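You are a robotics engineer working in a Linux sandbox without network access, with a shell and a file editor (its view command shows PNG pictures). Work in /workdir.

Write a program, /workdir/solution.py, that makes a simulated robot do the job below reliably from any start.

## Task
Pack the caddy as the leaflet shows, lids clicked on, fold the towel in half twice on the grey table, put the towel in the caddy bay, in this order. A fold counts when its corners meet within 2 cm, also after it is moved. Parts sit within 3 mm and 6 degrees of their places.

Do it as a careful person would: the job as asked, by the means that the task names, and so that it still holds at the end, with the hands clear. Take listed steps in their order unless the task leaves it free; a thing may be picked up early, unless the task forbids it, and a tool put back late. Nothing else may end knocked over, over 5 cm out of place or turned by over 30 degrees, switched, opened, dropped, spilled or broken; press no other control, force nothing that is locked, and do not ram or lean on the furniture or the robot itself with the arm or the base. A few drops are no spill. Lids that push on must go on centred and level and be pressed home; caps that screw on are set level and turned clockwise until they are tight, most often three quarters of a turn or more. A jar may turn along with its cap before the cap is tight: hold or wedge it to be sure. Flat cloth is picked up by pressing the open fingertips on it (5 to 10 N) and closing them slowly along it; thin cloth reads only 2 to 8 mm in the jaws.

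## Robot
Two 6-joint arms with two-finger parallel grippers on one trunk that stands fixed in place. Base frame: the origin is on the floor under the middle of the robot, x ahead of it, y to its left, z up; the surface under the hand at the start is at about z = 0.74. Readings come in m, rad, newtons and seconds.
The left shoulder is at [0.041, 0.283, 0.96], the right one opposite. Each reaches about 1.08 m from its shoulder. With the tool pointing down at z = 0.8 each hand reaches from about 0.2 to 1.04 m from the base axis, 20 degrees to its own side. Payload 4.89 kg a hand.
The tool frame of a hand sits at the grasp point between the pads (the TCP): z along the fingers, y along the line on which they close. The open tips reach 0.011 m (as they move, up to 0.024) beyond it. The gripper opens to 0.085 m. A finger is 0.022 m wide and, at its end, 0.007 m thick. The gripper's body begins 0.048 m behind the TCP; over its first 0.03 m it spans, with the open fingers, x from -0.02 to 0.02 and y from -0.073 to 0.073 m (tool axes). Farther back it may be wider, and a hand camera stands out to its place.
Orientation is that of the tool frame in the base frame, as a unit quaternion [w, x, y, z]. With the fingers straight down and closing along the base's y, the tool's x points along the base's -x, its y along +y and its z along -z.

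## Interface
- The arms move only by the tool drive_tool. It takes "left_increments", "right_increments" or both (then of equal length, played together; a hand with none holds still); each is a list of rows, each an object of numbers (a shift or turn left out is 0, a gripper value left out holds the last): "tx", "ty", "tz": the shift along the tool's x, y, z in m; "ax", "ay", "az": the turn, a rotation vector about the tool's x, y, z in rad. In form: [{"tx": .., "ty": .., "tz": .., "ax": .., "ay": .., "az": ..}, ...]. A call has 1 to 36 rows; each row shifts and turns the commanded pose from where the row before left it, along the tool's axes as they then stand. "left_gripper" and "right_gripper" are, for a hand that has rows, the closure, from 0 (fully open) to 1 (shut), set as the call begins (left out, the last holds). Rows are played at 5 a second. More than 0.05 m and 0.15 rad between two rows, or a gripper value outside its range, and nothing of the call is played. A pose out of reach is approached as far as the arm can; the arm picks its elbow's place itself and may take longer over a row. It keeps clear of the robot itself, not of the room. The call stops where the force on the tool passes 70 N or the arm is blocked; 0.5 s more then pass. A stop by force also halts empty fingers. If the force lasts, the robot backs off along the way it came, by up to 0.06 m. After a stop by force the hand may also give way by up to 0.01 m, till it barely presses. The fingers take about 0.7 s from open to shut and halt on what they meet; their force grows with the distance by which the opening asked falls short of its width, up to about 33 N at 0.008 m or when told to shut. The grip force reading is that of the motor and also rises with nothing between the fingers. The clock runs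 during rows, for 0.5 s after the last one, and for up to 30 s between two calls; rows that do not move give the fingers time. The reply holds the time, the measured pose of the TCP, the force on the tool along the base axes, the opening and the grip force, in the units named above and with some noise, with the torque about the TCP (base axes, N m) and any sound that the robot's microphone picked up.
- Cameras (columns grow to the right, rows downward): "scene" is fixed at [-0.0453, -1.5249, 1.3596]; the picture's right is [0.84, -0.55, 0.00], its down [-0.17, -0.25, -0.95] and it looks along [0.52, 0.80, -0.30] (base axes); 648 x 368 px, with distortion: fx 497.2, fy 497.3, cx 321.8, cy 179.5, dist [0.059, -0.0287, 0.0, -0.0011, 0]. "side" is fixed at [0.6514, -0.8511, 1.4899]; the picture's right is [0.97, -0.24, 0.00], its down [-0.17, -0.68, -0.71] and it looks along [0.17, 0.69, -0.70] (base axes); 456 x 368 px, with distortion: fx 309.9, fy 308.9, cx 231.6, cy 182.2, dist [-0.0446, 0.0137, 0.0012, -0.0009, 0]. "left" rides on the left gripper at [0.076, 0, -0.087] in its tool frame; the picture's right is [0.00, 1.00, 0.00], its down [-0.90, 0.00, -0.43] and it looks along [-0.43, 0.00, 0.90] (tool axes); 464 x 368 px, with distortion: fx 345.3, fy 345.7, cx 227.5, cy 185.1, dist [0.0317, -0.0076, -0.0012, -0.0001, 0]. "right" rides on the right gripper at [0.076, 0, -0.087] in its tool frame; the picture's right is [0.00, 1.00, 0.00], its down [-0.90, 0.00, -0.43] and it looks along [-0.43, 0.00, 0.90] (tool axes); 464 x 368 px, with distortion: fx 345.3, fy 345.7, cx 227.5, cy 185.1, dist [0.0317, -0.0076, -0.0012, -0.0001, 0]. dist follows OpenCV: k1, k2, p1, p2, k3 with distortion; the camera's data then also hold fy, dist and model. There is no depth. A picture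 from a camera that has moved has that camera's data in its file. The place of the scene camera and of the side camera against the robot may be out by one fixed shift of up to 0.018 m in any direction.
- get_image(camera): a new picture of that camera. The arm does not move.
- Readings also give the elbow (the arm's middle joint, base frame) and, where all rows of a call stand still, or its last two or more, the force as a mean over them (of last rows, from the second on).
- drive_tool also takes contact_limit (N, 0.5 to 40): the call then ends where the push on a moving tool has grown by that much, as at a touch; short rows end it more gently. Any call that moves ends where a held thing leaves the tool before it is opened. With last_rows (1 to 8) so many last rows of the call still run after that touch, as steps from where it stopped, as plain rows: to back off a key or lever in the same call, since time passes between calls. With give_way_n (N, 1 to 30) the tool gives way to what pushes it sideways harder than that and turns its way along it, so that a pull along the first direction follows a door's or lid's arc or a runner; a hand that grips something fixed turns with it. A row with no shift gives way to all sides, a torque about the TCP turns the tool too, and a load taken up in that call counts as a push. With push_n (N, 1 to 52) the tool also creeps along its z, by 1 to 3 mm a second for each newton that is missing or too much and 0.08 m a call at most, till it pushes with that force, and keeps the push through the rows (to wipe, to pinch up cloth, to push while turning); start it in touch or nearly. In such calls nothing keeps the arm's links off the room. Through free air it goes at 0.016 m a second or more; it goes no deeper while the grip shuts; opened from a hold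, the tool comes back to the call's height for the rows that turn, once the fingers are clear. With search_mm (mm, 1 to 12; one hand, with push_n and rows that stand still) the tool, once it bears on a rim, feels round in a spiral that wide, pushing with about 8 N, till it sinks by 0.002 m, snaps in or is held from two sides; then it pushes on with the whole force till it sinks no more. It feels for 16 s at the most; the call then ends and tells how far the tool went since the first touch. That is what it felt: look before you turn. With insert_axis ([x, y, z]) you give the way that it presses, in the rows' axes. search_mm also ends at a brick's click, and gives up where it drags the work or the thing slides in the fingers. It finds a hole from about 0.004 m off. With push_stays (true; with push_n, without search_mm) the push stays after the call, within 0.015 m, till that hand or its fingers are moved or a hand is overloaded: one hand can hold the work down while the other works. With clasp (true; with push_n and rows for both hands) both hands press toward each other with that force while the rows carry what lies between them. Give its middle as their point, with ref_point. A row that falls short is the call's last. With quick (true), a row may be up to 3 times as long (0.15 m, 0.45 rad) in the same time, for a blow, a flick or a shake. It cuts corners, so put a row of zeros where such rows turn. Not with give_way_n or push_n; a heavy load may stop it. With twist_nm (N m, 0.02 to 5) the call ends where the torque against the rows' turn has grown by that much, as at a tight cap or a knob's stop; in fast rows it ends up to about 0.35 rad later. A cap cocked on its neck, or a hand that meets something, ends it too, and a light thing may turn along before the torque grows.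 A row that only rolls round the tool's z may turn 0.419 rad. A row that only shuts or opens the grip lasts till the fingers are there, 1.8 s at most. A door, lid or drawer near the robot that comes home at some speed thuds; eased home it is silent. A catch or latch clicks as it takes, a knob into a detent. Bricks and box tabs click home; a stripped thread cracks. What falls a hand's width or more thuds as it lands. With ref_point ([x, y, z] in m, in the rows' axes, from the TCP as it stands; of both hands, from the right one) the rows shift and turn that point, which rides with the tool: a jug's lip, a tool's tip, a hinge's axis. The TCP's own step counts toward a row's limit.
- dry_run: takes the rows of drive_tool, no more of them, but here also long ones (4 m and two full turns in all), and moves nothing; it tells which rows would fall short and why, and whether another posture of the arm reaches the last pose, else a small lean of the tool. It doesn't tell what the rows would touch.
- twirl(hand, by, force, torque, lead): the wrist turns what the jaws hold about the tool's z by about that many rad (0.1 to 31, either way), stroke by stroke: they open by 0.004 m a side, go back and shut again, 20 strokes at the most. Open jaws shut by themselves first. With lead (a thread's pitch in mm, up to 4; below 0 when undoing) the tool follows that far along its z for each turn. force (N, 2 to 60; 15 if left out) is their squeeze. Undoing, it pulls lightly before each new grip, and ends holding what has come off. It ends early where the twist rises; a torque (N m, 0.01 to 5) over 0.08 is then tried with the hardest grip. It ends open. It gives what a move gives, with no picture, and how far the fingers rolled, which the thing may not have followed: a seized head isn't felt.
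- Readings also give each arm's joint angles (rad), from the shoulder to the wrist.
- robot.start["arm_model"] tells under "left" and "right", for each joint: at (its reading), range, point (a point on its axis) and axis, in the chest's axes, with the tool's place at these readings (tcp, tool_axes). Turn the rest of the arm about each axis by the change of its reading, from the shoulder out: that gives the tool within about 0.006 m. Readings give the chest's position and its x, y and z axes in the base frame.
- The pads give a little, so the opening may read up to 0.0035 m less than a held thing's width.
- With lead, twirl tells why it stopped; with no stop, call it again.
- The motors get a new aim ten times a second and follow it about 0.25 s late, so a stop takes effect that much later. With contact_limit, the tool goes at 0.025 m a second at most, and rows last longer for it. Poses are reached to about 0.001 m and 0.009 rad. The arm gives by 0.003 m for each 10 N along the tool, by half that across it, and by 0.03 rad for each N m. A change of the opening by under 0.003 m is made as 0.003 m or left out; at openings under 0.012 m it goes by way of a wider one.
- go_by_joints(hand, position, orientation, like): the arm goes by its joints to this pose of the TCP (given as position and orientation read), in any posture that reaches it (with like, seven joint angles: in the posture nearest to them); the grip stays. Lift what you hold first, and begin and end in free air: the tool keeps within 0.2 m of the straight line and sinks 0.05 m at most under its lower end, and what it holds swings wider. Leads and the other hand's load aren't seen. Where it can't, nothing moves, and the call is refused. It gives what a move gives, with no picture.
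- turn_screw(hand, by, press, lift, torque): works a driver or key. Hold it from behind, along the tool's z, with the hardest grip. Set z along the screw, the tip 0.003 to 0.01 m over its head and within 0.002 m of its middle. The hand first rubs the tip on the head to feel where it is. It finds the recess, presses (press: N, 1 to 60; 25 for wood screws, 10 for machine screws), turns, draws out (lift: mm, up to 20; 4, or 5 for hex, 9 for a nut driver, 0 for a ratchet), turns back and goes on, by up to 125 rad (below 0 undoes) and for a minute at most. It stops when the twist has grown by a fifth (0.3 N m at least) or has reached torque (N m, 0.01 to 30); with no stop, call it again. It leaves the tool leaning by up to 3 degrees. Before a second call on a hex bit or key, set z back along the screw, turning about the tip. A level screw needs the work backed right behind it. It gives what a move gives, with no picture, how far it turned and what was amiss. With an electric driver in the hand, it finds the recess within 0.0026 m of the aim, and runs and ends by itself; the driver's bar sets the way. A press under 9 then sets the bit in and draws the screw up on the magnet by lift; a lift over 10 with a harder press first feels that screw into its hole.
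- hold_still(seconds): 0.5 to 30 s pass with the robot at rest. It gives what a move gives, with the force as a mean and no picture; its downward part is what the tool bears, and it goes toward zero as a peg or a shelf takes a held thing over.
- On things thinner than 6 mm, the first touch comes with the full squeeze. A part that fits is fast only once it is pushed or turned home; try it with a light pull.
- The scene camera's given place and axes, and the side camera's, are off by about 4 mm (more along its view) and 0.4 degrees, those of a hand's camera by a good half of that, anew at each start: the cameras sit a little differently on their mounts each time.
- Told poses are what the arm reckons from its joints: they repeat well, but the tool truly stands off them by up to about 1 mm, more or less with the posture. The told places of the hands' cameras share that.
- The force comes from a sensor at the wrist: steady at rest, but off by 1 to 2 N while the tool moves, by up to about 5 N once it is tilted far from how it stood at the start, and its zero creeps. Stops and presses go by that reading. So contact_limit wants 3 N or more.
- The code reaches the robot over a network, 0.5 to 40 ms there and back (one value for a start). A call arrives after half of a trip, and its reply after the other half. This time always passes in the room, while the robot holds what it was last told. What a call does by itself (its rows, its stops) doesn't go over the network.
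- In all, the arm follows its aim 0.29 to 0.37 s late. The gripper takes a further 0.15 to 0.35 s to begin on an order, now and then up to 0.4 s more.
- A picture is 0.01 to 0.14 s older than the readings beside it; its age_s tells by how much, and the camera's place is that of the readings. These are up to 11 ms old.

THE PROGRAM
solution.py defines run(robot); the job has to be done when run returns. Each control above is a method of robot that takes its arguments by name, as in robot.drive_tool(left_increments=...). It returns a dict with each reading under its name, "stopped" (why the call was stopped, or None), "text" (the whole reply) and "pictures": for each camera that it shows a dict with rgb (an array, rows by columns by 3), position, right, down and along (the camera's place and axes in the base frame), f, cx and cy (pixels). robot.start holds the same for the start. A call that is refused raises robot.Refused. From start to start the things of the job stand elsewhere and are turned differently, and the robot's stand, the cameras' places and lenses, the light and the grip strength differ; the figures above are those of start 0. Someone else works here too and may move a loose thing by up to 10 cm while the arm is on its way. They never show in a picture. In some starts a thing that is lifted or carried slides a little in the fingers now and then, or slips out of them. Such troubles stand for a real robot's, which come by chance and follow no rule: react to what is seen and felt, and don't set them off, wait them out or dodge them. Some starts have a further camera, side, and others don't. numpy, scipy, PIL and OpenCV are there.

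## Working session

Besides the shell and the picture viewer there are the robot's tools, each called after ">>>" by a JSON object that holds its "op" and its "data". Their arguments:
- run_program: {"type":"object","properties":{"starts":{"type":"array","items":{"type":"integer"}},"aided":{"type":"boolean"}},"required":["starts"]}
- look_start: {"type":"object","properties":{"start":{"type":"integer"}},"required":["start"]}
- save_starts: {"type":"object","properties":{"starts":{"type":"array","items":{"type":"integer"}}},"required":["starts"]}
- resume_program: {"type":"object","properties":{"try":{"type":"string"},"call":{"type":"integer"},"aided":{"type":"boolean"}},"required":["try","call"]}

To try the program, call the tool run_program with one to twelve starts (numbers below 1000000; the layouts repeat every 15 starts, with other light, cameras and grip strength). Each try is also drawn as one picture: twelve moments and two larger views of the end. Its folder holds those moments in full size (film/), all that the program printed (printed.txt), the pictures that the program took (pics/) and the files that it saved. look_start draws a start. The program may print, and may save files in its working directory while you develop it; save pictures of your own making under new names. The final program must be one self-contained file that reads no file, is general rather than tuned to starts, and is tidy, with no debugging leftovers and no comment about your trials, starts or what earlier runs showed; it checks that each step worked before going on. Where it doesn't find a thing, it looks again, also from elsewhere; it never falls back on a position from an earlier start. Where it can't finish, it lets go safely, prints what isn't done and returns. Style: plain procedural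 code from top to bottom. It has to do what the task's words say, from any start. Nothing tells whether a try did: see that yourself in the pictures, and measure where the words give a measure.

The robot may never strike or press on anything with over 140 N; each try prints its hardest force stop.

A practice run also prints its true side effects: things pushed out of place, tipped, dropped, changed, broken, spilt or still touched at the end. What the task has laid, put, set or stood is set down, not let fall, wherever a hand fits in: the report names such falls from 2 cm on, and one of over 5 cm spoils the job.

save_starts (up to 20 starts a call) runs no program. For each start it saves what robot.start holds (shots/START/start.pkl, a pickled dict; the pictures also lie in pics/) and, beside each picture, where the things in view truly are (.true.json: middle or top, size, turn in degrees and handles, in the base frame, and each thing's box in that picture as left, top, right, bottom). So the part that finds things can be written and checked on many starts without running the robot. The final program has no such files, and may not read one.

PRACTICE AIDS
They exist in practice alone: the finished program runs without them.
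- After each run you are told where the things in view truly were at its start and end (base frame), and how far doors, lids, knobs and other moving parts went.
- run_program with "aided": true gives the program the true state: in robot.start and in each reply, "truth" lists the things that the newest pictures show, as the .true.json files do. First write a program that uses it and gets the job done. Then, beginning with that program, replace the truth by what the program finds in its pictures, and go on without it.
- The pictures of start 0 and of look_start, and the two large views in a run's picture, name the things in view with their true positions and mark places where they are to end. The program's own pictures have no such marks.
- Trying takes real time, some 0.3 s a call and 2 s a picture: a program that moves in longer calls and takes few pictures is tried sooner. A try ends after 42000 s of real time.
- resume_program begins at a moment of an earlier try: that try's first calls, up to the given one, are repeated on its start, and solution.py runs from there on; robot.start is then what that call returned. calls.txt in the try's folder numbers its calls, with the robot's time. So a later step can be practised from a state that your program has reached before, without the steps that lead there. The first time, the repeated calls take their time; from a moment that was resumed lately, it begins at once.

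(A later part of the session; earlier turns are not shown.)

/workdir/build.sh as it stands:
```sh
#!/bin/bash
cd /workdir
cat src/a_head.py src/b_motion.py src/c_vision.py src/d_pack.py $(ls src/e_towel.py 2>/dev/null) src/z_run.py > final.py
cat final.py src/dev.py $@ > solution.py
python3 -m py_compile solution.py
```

```bash
cd /workdir && ./build.sh && python3 t_towel.py | tail -5 && wc -l src/*.py && cat src/e_towel.py
```

```text
4 0.02 196 max q4 4.46 [7] (np.float64(0.004419439752986944), 'right', (0.764, -0.539, 0.812, 0.0, 0.96, 0.0))
7 0.02 195 max q4 4.46 [7] (np.float64(0.011639186431404167), 'right', (0.744, -0.45, 0.803, 0.0, 0.611, 0.0))
2 0.02 195 max q4 4.46 [7] (np.float64(0.004419439752986608), 'right', (0.758, -0.495, 0.812, 0.067, 0.958, -0.07))
5 0.068 195 max q4 4.59 [7] (np.float64(0.004419439752986431), 'right', (0.744, -0.4, 0.812, 0.0, 0.96, 0.0))
14 0.074 195 max q4 4.61 [7] (np.float64(0.011639186431403771), 'right', (0.73, -0.399, 0.803, -0.021, 0.61, 0.035))
  174 src/a_head.py
   95 src/b_motion.py
  451 src/c_vision.py
  574 src/d_pack.py
   77 src/dev.py
  405 src/e_towel.py
   19 src/x1.py
   23 src/x2.py
   71 src/x3.py
   36 src/x4.py
   62 src/x_base.py
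    9 src/z_run.py
 1996 total
# ---------------------------------------------------------------- handling cloth

def cloth_pose(hand, point, height, yaw, lean=(0.0, 0.0), opening=0.004):
    """The pose with the fingertips at a height over a table point, leaning outward as far as the reach needs."""
    pose = np.array([*point[:2], TABLE + height, *lean, yaw])
    outward = unit(pose[:2] - PAN_AXIS[hand][:2])
    for _ in range(50):
        if spare_reach(hand, backed(pose, tip_reach(opening))) >= 0.012:
            break
        pose[3:5] += DEGREE * outward
    return within_reach(hand, backed(pose, tip_reach(opening)), 0.008)


def level_pose(point, height, roll, opening):
    """The nearly level pose, one finger over the other, with the lower fingertip at a height over a table point."""
    middle = np.array([*point, TABLE + height]) + opening / 2 * np.array([np.cos(LEVEL), 0.0, np.sin(LEVEL)])
    return backed(np.array([*middle, LEVEL, 0.0, roll]), tip_reach(opening))


def holding_hem(hem, roll, layers=0, opening=AJAR):
    """The pose of a hand that has the towel's hem between its fingers, over so many layers of cloth."""
    return level_pose(hem + (HEM_DEPTH, 0.0), 0.0105 + layers * LAYER, roll, opening)


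def over(hand, height):
    """The hand's pose with the fingertips at least this high."""
    return cloth_pose(hand, tips_of(hand), max(height, tips_of(hand)[2] - TABLE), pose_of(hand)[5])


def stand_by(hand):
    """Where a hand waits while the other works on the towel."""
    return pose_at((0.47, state["middle"] + 0.05 + SIDE[hand] * 0.4, 1.02), -SIDE[hand] * 55 * DEGREE, 20 * DEGREE)


def alone(hand, *poses, opening=FULL_OPENING):
    """Bring one empty hand through poses over the towel while the other stands by."""
    other = HANDS[hand == "left"]
    move_hands({hand: [over(hand, 0.2), *poses], other: [over(other, 0.2)] + [stand_by(other)] * len(poses)},
               openings={hand: opening, other: FULL_OPENING}, rest=1)


def survey(hand, point, height):
    """The towel's outline, seen by one hand from over a point."""
    alone(hand, cloth_pose(hand, np.array(point), height, 0.0))
    return towel_outline(look(hand))


def edge_near(hand, point, way, aside):
    """Where the hand's camera sees the towel's edge stand out farthest against a direction, near a point."""
    points, seen = towel_outline(look(hand))
    ahead, across = relative((*point, bearing(way)), points).T
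    near = seen & (np.abs(ahead) < 0.045) & (np.abs(across) < aside)
    if not near.any():
        raise Trouble("the towel isn't where it was seen")
    return points[near & (ahead < ahead[near].min() + 0.0015)].mean(0)


def pinch(hand, point, way, about, bite, aside=0.03):
    """Pinch the towel at a point of its edge: one finger holds it down while the other sweeps the edge up against it.

    The way leads into the cloth, and the hand's yaw stays near the one given.
    """
    opening, yaw = bite + 0.016, about + wrapped(bearing(way) - np.pi / 2 - about, np.pi)
    move(hand, over(hand, 0.13), cloth_pose(hand, point, 0.13, yaw), opening=FULL_OPENING, rest=1)
    edge = edge_near(hand, point, way, aside)
    note("close look", (edge - point) * 1000)

    def jaws(width, height, tilt=0.0):
        return cloth_pose(hand, edge + (bite - width / 2 * np.cos(tilt)) * way, height - width / 2 * np.sin(tilt),
                          yaw, tilt * way, width)

    move(hand, jaws(opening, 0.05), jaws(opening, 0.034), jaws(opening, 0.018), opening=opening)
    feel(hand, jaws(opening, -0.001), 6.0, 0.003)
    thick = tips_of(hand)[2] - TABLE
    note("pressed", thick, reading(hand, "force"))
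    for width in np.linspace(opening, 0.0, 5)[int(thick < 0.0045):]:
        tilt = np.arcsin(np.clip((thick - 0.002) / (width + 0.007), 0.0, 0.4))
        follow({hand: [jaws(width, thick, tilt)]}, rest=1, push_n=7, openings={hand: width})
    state["pinching"].add(hand)
    peek("pinched")
    check_grips()


def take_hem(hems, rolls, opening):
    """Grip the towel by its faces where its hem overhangs the table: the lower finger goes under it and lifts it."""
    edge, paths = state["edge"] - 0.005, {}
    for hand, (x, y) in hems.items():
        stops = ((x - 0.04, 0.03), (x - 0.035, -0.034), (edge, -0.034))
        paths[hand] = [over(hand, 0.12), cloth_pose(hand, (edge - 0.02, y), 0.14, rolls[hand], (LEVEL / 2, 0.0)),
                       *(level_pose((ahead, y), height, rolls[hand], opening) for ahead, height in stops)]
    move_hands(paths, openings=dict.fromkeys(hems, opening), step=0.03, rest=1)
    peek("under")
    move_hands({hand: [level_pose((edge, hem[1]), 0.0105, rolls[hand], opening),
                       holding_hem(hem, rolls[hand], opening=opening)] for hand, hem in hems.items()}, step=0.012)
    wait(hems, 1, AJAR)
    move_hands({hand: [holding_hem(hem, rolls[hand])] for hand, hem in hems.items()})
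    wait(hems, 1, 0.0)
    state["pinching"] |= set(hems)
    peek("clasped", list(hems))
    check_grips()


def leave_hem(hands):
    state["pinching"] -= set(hands)
    wait(hands, 1, AJAR)
    peek("opened")
    move_hands({hand: [shifted(pose_of(hand), (-0.055, 0.0, 0.0))] for hand in hands}, step=0.014)


def check_grips():
    note("holding", [(hand, reading(hand, "opening"), reading(hand, "force")) for hand in state["pinching"]])
    if any(reading(hand, "opening") < 0.001 for hand in state["pinching"]):
        raise Trouble("the towel isn't in the fingers")


def haul(paths, step=0.04, rest=0):
    """Move the hands that hold the towel."""
    if not follow(paths, step=step, rest=rest):
        raise Trouble("the towel slipped or caught: " + state["reply"]["stopped"])
    check_grips()


def unpinch(hands, away=(0.0, 0.0, 0.03), opening=0.05):
    state["pinching"] -= set(hands)
    wait(hands, 1, opening)
    move_hands({hand: [shifted(pose_of(hand), away)] for hand in hands}, step=0.015)


def lay_off():
    """Lay the towel on the table from whichever hand still holds it."""
    holding = [hand for hand in HANDS if hand in state["pinching"] and reading(hand, "opening") > 0.001]
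    state["pinching"] = set()
    wait([hand for hand in HANDS if hand not in holding[:1]], 1, 0.05)
    for hand in holding[:1]:
        other, y = HANDS[hand == "left"], state["middle"]
        move(other, over(other, 0.2), stand_by(other))
        move(hand, over(hand, 0.5), cloth_pose(hand, (0.76, y - 0.04), 0.5, 0.0),
             cloth_pose(hand, (0.76, y + 0.22), 0.03, 0.0))
        unpinch([hand])


def abreast(span, y, yaws, stops):
    """Paths for both hands side by side; each stop is an x, a height and a tilt away from the robot."""
    return {hand: [cloth_pose(hand, (x, y + SIDE[hand] * span / 2), height, yaw * DEGREE, (tilt * DEGREE, 0.0))
                   for x, height, tilt in stops] for hand, yaw in zip(HANDS, yaws)}


def drape(span, drop, y, yaws, hems, height):
    """Holding two corners a span apart, let the towel hang before the table, then draw it out over the edge.

    The hems are the x at which its lower end is to lie, on the left and on the right.
    """
    haul({hand: [over(hand, 0.12)] for hand in HANDS})
    edge, top = state["edge"], max(drop + 0.03, 0.34)
    haul(abreast(span, y, yaws, [(edge + 0.05, top, 0), (edge - 0.08, top, 0), (edge - 0.08, drop - 0.1, 0)]), rest=1)
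    peek("hang2")
    haul({hand: abreast(span, y, yaws, [(edge + 0.1, drop / 2.5, 0), (hem + drop - 0.05, height + 0.02, 0),
                                        (hem + drop, height, 0)])[hand] for hand, hem in zip(HANDS, hems)}, 0.035)
    peek("draped")


def press_cloth(hand, point, yaw, lean=(0.0, 0.0), height=0.04):
    """Set the shut fingertips down on the towel."""
    move(hand, *(cloth_pose(hand, point, z, yaw, lean) for z in (height + 0.02, height)), opening=0.0, rest=1)
    feel(hand, cloth_pose(hand, point, -0.001, yaw, lean), 4.0, 0.004)


# ---------------------------------------------------------------- spreading the towel

def inward(points, tip):
    """The way into the cloth from a corner of its outline."""
    return unit(unit(points[np.abs(length(points - tip) - 0.03) < 0.005] - tip).mean(0))


def flaw(corner):
    """How unlike a flat corner of the towel a corner of its outline is."""
    return abs(corner["angle"] - 88 * DEGREE) / 3 + 150 * corner["crooked"] + 10 * (corner["tip"][0] < state["edge"] + 0.008)


def trail():
    """Let the towel hang from the left hand and draw it out along the table; gives its outline and its trailing end."""
    y, here = state["middle"] + 0.06, tips_of("left")
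    move("right", stand_by("right"))
    haul({"left": [over("left", 0.06), cloth_pose("left", (0.72, here[1] - 0.08), DIAGONAL + 0.01, 0.0),
                   cloth_pose("left", (0.7, y - 0.18), DIAGONAL + 0.01, 0.0)]}, rest=3)
    haul({"left": [cloth_pose("left", (0.7, y - 0.16), DIAGONAL - 0.05, 0.0), cloth_pose("left", (0.72, y - 0.07), DIAGONAL - 0.08, 0.0),
                   cloth_pose("left", (0.8, y + 0.25), 0.11, 0.0), cloth_pose("left", (0.82, y + 0.32), 0.04, 0.0)]})
    move("right", cloth_pose("right", (0.66, y - 0.07), 0.28, 0.0), rest=1)
    points, seen = towel_outline(look("right"))
    peek("trailed")
    return points, points[np.argmax(length(points - tips_of("left")[:2]) * seen)]


def lay_triangle(points, tip):
    """With the trailing end in the right hand, drape the towel over its diagonal.

    Gives its outline then, and the corner that is a short side away from the left hand, if that lies clear.
    """
    span = DIAGONAL - 2 * BITE - 0.018
    pinch("right", tip, inward(points, tip), 30 * DEGREE, BITE)
    drape(span, 0.21, state["middle"] + span / 2 - 0.11, (-30, 30), [state["edge"] + 0.05] * 2, 0.012)
    unpinch(["right"])
    held = tips_of("left")
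    haul({"left": [cloth_pose("left", held, 0.02, 0.0, (0.0, -20 * DEGREE))],
          "right": [cloth_pose("right", (0.66, held[1] - 0.24), 0.28, 0.0)]}, rest=1)
    wait(["right"], 1, FULL_OPENING)
    points, seen = towel_outline(look("right"))
    note("triangle corners", [(corner["tip"], length(corner["tip"] - held[:2]), round(corner["angle"] / DEGREE), round(flaw(corner), 2)) for corner in towel_corners(points, seen)])
    corners = [corner for corner in towel_corners(points, seen) if flaw(corner) < 0.4
               and abs(length(corner["tip"] - held[:2]) - (TOWEL_WIDTH - 0.8 * BITE)) < 0.024]
    return points, min(corners, key=flaw)["tip"] if corners else None


def spread(points, seen):
    """Find two corners across the towel, from them the two of a short side, and lay it out by those."""
    corners = towel_corners(points, seen)
    note("heap corners", [(corner["tip"], round(corner["angle"] / DEGREE), round(flaw(corner), 2)) for corner in corners])
    tip = min(corners, key=flaw)["tip"] if corners else points[np.argmax(points[:, 1])]
    for _ in range(V["spreads"]):
        pinch("left", tip, inward(points, tip), 45 * DEGREE, BITE)
        points, tip = trail()
        note("trail length", length(tip - tips_of("left")[:2]), tip)
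        if length(tip - tips_of("left")[:2]) > DIAGONAL - BITE - 0.04:
            points, tip = lay_triangle(points, tip)
            if tip is not None:
                break
            points, tip = trail()
        unpinch(["left"])
        move("right", stand_by("right"))
    else:
        raise Trouble("can't make out a short side of the towel")
    inset, hem = BITE / np.sqrt(2), state["edge"] - OVERHANG - 0.002
    pinch("right", tip, inward(points, tip), 60 * DEGREE, BITE)
    drape(TOWEL_WIDTH - 2 * inset - 0.006, TOWEL_LENGTH - inset, state["middle"], (60, 70), (hem - 0.014, hem), 0.012)
    unpinch(HANDS)
    if V["pat1"]:
        for hand in HANDS:
            press_cloth(hand, tips_of(hand)[:2] + (0.018, SIDE[hand] * 0.012), pose_of(hand)[5], height=0.025)
            move(hand, over(hand, 0.05))


# ---------------------------------------------------------------- folding

def lies_open(points, seen):
    """Whether the towel lies spread out, with a short side toward the robot."""
    left, right = (points[np.argmax(points @ (-1, SIDE[hand]))] for hand in HANDS)
    area = cv2.contourArea(points.astype(np.float32)) / (TOWEL_LENGTH * TOWEL_WIDTH)
    note("near corners", left, right, length(left - right), "area", area)
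    return area > 0.72 and abs(length(left - right) - TOWEL_WIDTH + 0.01) < 0.03


def nudge(hand, corner, by):
    """Slide a corner of the towel away from the robot, or toward it, with a fingertip."""
    spot = np.array([max(state["edge"] + 0.02 + max(-by, 0.0), corner[0] + 0.02), corner[1] - SIDE[hand] * 0.03])
    alone(hand, cloth_pose(hand, spot, 0.06, 0.0), opening=0.0)
    press_cloth(hand, spot, 0.0, height=0.014)
    follow({hand: [shifted(pose_of(hand), (by, 0.0, 0.0))]}, step=0.006, push_n=5)


def overhanging_corners():
    """See to it that the near hem of the open towel hangs a little over the table's edge; gives its corners.

    It is seen aslant from the front, so that a hem that droops looks as long as it is.
    """
    for _ in range(4):
        outline = survey("right", (state["edge"] - 0.08, state["middle"] + 0.02), 0.22)
        corners = {hand: square_corner(*outline, (-1, SIDE[hand])) for hand in HANDS}
        note("hem corners", corners)
        peek("hem", ["right"])
        misses = {hand: state["edge"] - OVERHANG - 0.007 - corners[hand][0] for hand in HANDS}
        if max(map(abs, misses.values())) < 0.009:
            return corners
        for hand in HANDS:
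            if abs(misses[hand]) > 0.006:
                nudge(hand, corners[hand], misses[hand])
    raise Trouble("the towel's hem doesn't come to lie over the table's edge")


def first_fold():
    """Take the near corners, draw the towel out by them, and bring them back over the other two."""
    corners = overhanging_corners()
    y, edge, span = state["middle"], state["edge"], TOWEL_WIDTH - 2 * HEM_INSET
    rolls = {hand: -SIDE[hand] * np.pi / 2 for hand in HANDS}
    take_hem({hand: corners[hand] - (0.0, SIDE[hand] * HEM_INSET) for hand in HANDS}, rolls, 0.065)
    hems = np.full(2, edge - OVERHANG)
    for _ in range(3):
        drape(span, TOWEL_LENGTH - HEM_DEPTH - 0.008, y, (-90, 90), hems, 0.035)
        haul(abreast(span, y, (-90, 90), [(edge + 0.3, 0.07, 0), (edge + 0.2, 0.125, 0), (edge + 0.125, 0.125, 0),
                                          (edge + 0.06, 0.1, 15), (edge + 0.015, 0.055, 40)]), 0.03, 1)
        left, right = lower = np.array([square_corner(*towel_outline(look(hand)), (-1, SIDE[hand])) for hand in HANDS])
        note("lower corners", lower.tolist())
        peek("back")
        misses = edge - OVERHANG - lower[:, 0]
        if np.abs(misses).max() < 0.008 and abs(left[1] - right[1] - TOWEL_WIDTH) < 0.016:
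            break
        hems += np.clip(misses, -0.03, 0.03)
    else:
        raise Trouble("the towel doesn't come to lie straight")
    y = (left[1] + right[1]) / 2
    haul({hand: [holding_hem(np.array([x, y + SIDE[hand] * span / 2]), rolls[hand], 1)]
          for hand, x in zip(HANDS, lower[:, 0])}, 0.015, 1)
    peek("over")
    leave_hem(HANDS)


def rectangle(points, seen):
    """The corners of a folded towel: near right, far right, far left, near left."""
    corners = np.array([square_corner(points, seen, way) for way in ((-1, -1), (1, -1), (1, 1), (-1, 1))])
    note("rectangle", length(corners - np.roll(corners, -1, 0)), cv2.contourArea(points.astype(np.float32)), corners.tolist())
    return corners


def second_fold(corners):
    """Turn the left half of the folded towel over onto the right half, like a page."""
    near_right, far_right, far_left, near_left = corners
    leftward, away = unit(near_left - near_right), unit(far_left - near_left)
    bite, depth = V["bite2"], 0.022
    move("right", over("right", 0.3))
    take_hem({"left": near_left - HEM_INSET * leftward}, {"left": np.pi / 2}, 0.07)
    pinch("right", far_left - depth * away, -leftward, 0.0, bite, 0.006)
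    goals = {"left": holding_hem(near_right + HEM_INSET * leftward, -np.pi / 2, 2),
             "right": cloth_pose("right", far_right - depth * away + (bite - 0.006) * leftward, 0.024, pose_of("right")[5],
                                 V["tilt2"] * DEGREE * leftward)}
    paths = {}
    for hand, goal in goals.items():
        start = pose_of(hand)
        bow = np.array([-0.008 * (hand == "right"), 0.0, 0.39 * abs(goal[1] - start[1]), 0.0, 0.0, 0.0])
        paths[hand] = []
        for angle in np.linspace(0, np.pi, 13)[1:]:
            pose = start + (1 - np.cos(angle)) / 2 * (goal - start) + np.sin(angle) * bow
            pose[5] = start[5] + angle / np.pi * (goal - start)[5]
            paths[hand].append(pose)
    haul(paths, rest=1)
    peek("over")
    unpinch(["right"], (*(-0.055 * leftward), 0.02), bite + 0.01)
    move("right", over("right", 0.15))
    peek("far let go", ["right"])
    leave_hem(["left"])


def stow_towel(corners):
    """Take the folded towel by its hem and draw it over the wall into the bay, the same side up."""
    caddy, offset, tilt = state["caddy"], V["offset"], V["tilt3"] * DEGREE
    take_hem({"right": corners[0] + offset * unit(corners[3] - corners[0])}, {"right": -np.pi / 2}, 0.08)
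    y, aside = tips_of("right")[1], TOWEL_WIDTH / 4 - 0.005 - offset

    def in_bay(along, height, share):
        return cloth_pose("right", placed(caddy, (aside, along)), height, caddy[2], share * tilt * heading(caddy[2] + np.pi / 2))

    low = 0.02
    while clearance(obstacles(), "right", in_bay(-0.07, low, 1.0), 0.032) < 0.003:
        low += 0.002
    note("low", low)
    haul({"right": [cloth_pose("right", (state["edge"] + 0.025, y), 0.09, -np.pi / 2, (45 * DEGREE, 0.0)),
                    cloth_pose("right", (state["edge"] + 0.085, y), 0.21, -np.pi / 2),
                    in_bay(max(relative(caddy, (0.7, y))[1], 0.22), 0.22, 0.0)]}, 0.03, 1)
    peek("carry")
    stops = [(0.19, 0.2, 0.2), (0.1, 0.16, 0.6), (0.03, 0.12, 0.9), (-0.04, low + 0.025, 1.0), (-0.07, low, 1.0)]
    haul({"right": [in_bay(*stop) for stop in stops]}, 0.02, 1)
    peek("in bay")
    state["pinching"] = set()
    wait(["right"], 1, 0.032)
    move("right", raised(backed(pose_of("right"), 0.05), 0.005), step=0.012)
    travel("right", above_caddy(), rest=1, opening=FULL_OPENING)
    points, seen = towel_outline(look("right"), TABLE + 0.015)
    corners = rectangle(relative(caddy, points), seen)
    peek("end", ["right"])
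    spot, lean = placed(caddy, corners[1] + (-0.012, 0.012)), 15 * DEGREE * heading(caddy[2])
    move("right", cloth_pose("right", spot, 0.2, caddy[2], lean), opening=0.0)
    press_cloth("right", spot, caddy[2], lean, 0.05)
    note("pat", tips_of("right")[2] - TABLE)
    move("right", cloth_pose("right", spot, 0.06, caddy[2], lean), step=0.02)
    travel("right", pose_at((*placed(caddy, (-0.02, -0.03)), 0.95), caddy[2]), rest=1, opening=FULL_OPENING)
    peek("patted", ["right"])


V = {}


def do_towel():
    k = (int(np.argmin(length(np.array(BAYS) - state["bay0"]))) + 6) % 15
    V.update(spreads=3, pat1=k % 3 == 0, bite2=(0.03, 0.04)[k // 2 % 2], tilt2=(15, 30)[k % 3 == 1],
             offset=(0.036, 0.06)[k % 2], tilt3=(55, 35)[k // 4 % 2])
    state["middle"] = y = max(0.02, placed(state["caddy"], [(-0.096, 0.1375), (0.165, 0.1375)])[:, 1].max() + 0.24)
    note("variant", k, V, "middle", y)
    x, where = state["edge"] + 0.03, state["towel"][:, 1].mean()
    for _ in range(3):
        try:
            outline = survey("left", (x, where), 0.48)
            where = y + 0.05
            peek("survey", ["left"])
            if not lies_open(*outline):
                spread(*outline)
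                continue
            first_fold()
            corners = rectangle(*survey("right", (x, y), 0.24))
            peek("fold1", ["right"])
            second_fold(corners)
            corners = rectangle(*survey("right", (x, y - 0.07), 0.18))
            peek("fold2", ["right"])
            stow_towel(corners)
            return
        except Trouble as trouble:
            print("Trying again:", trouble)
            lay_off()
```

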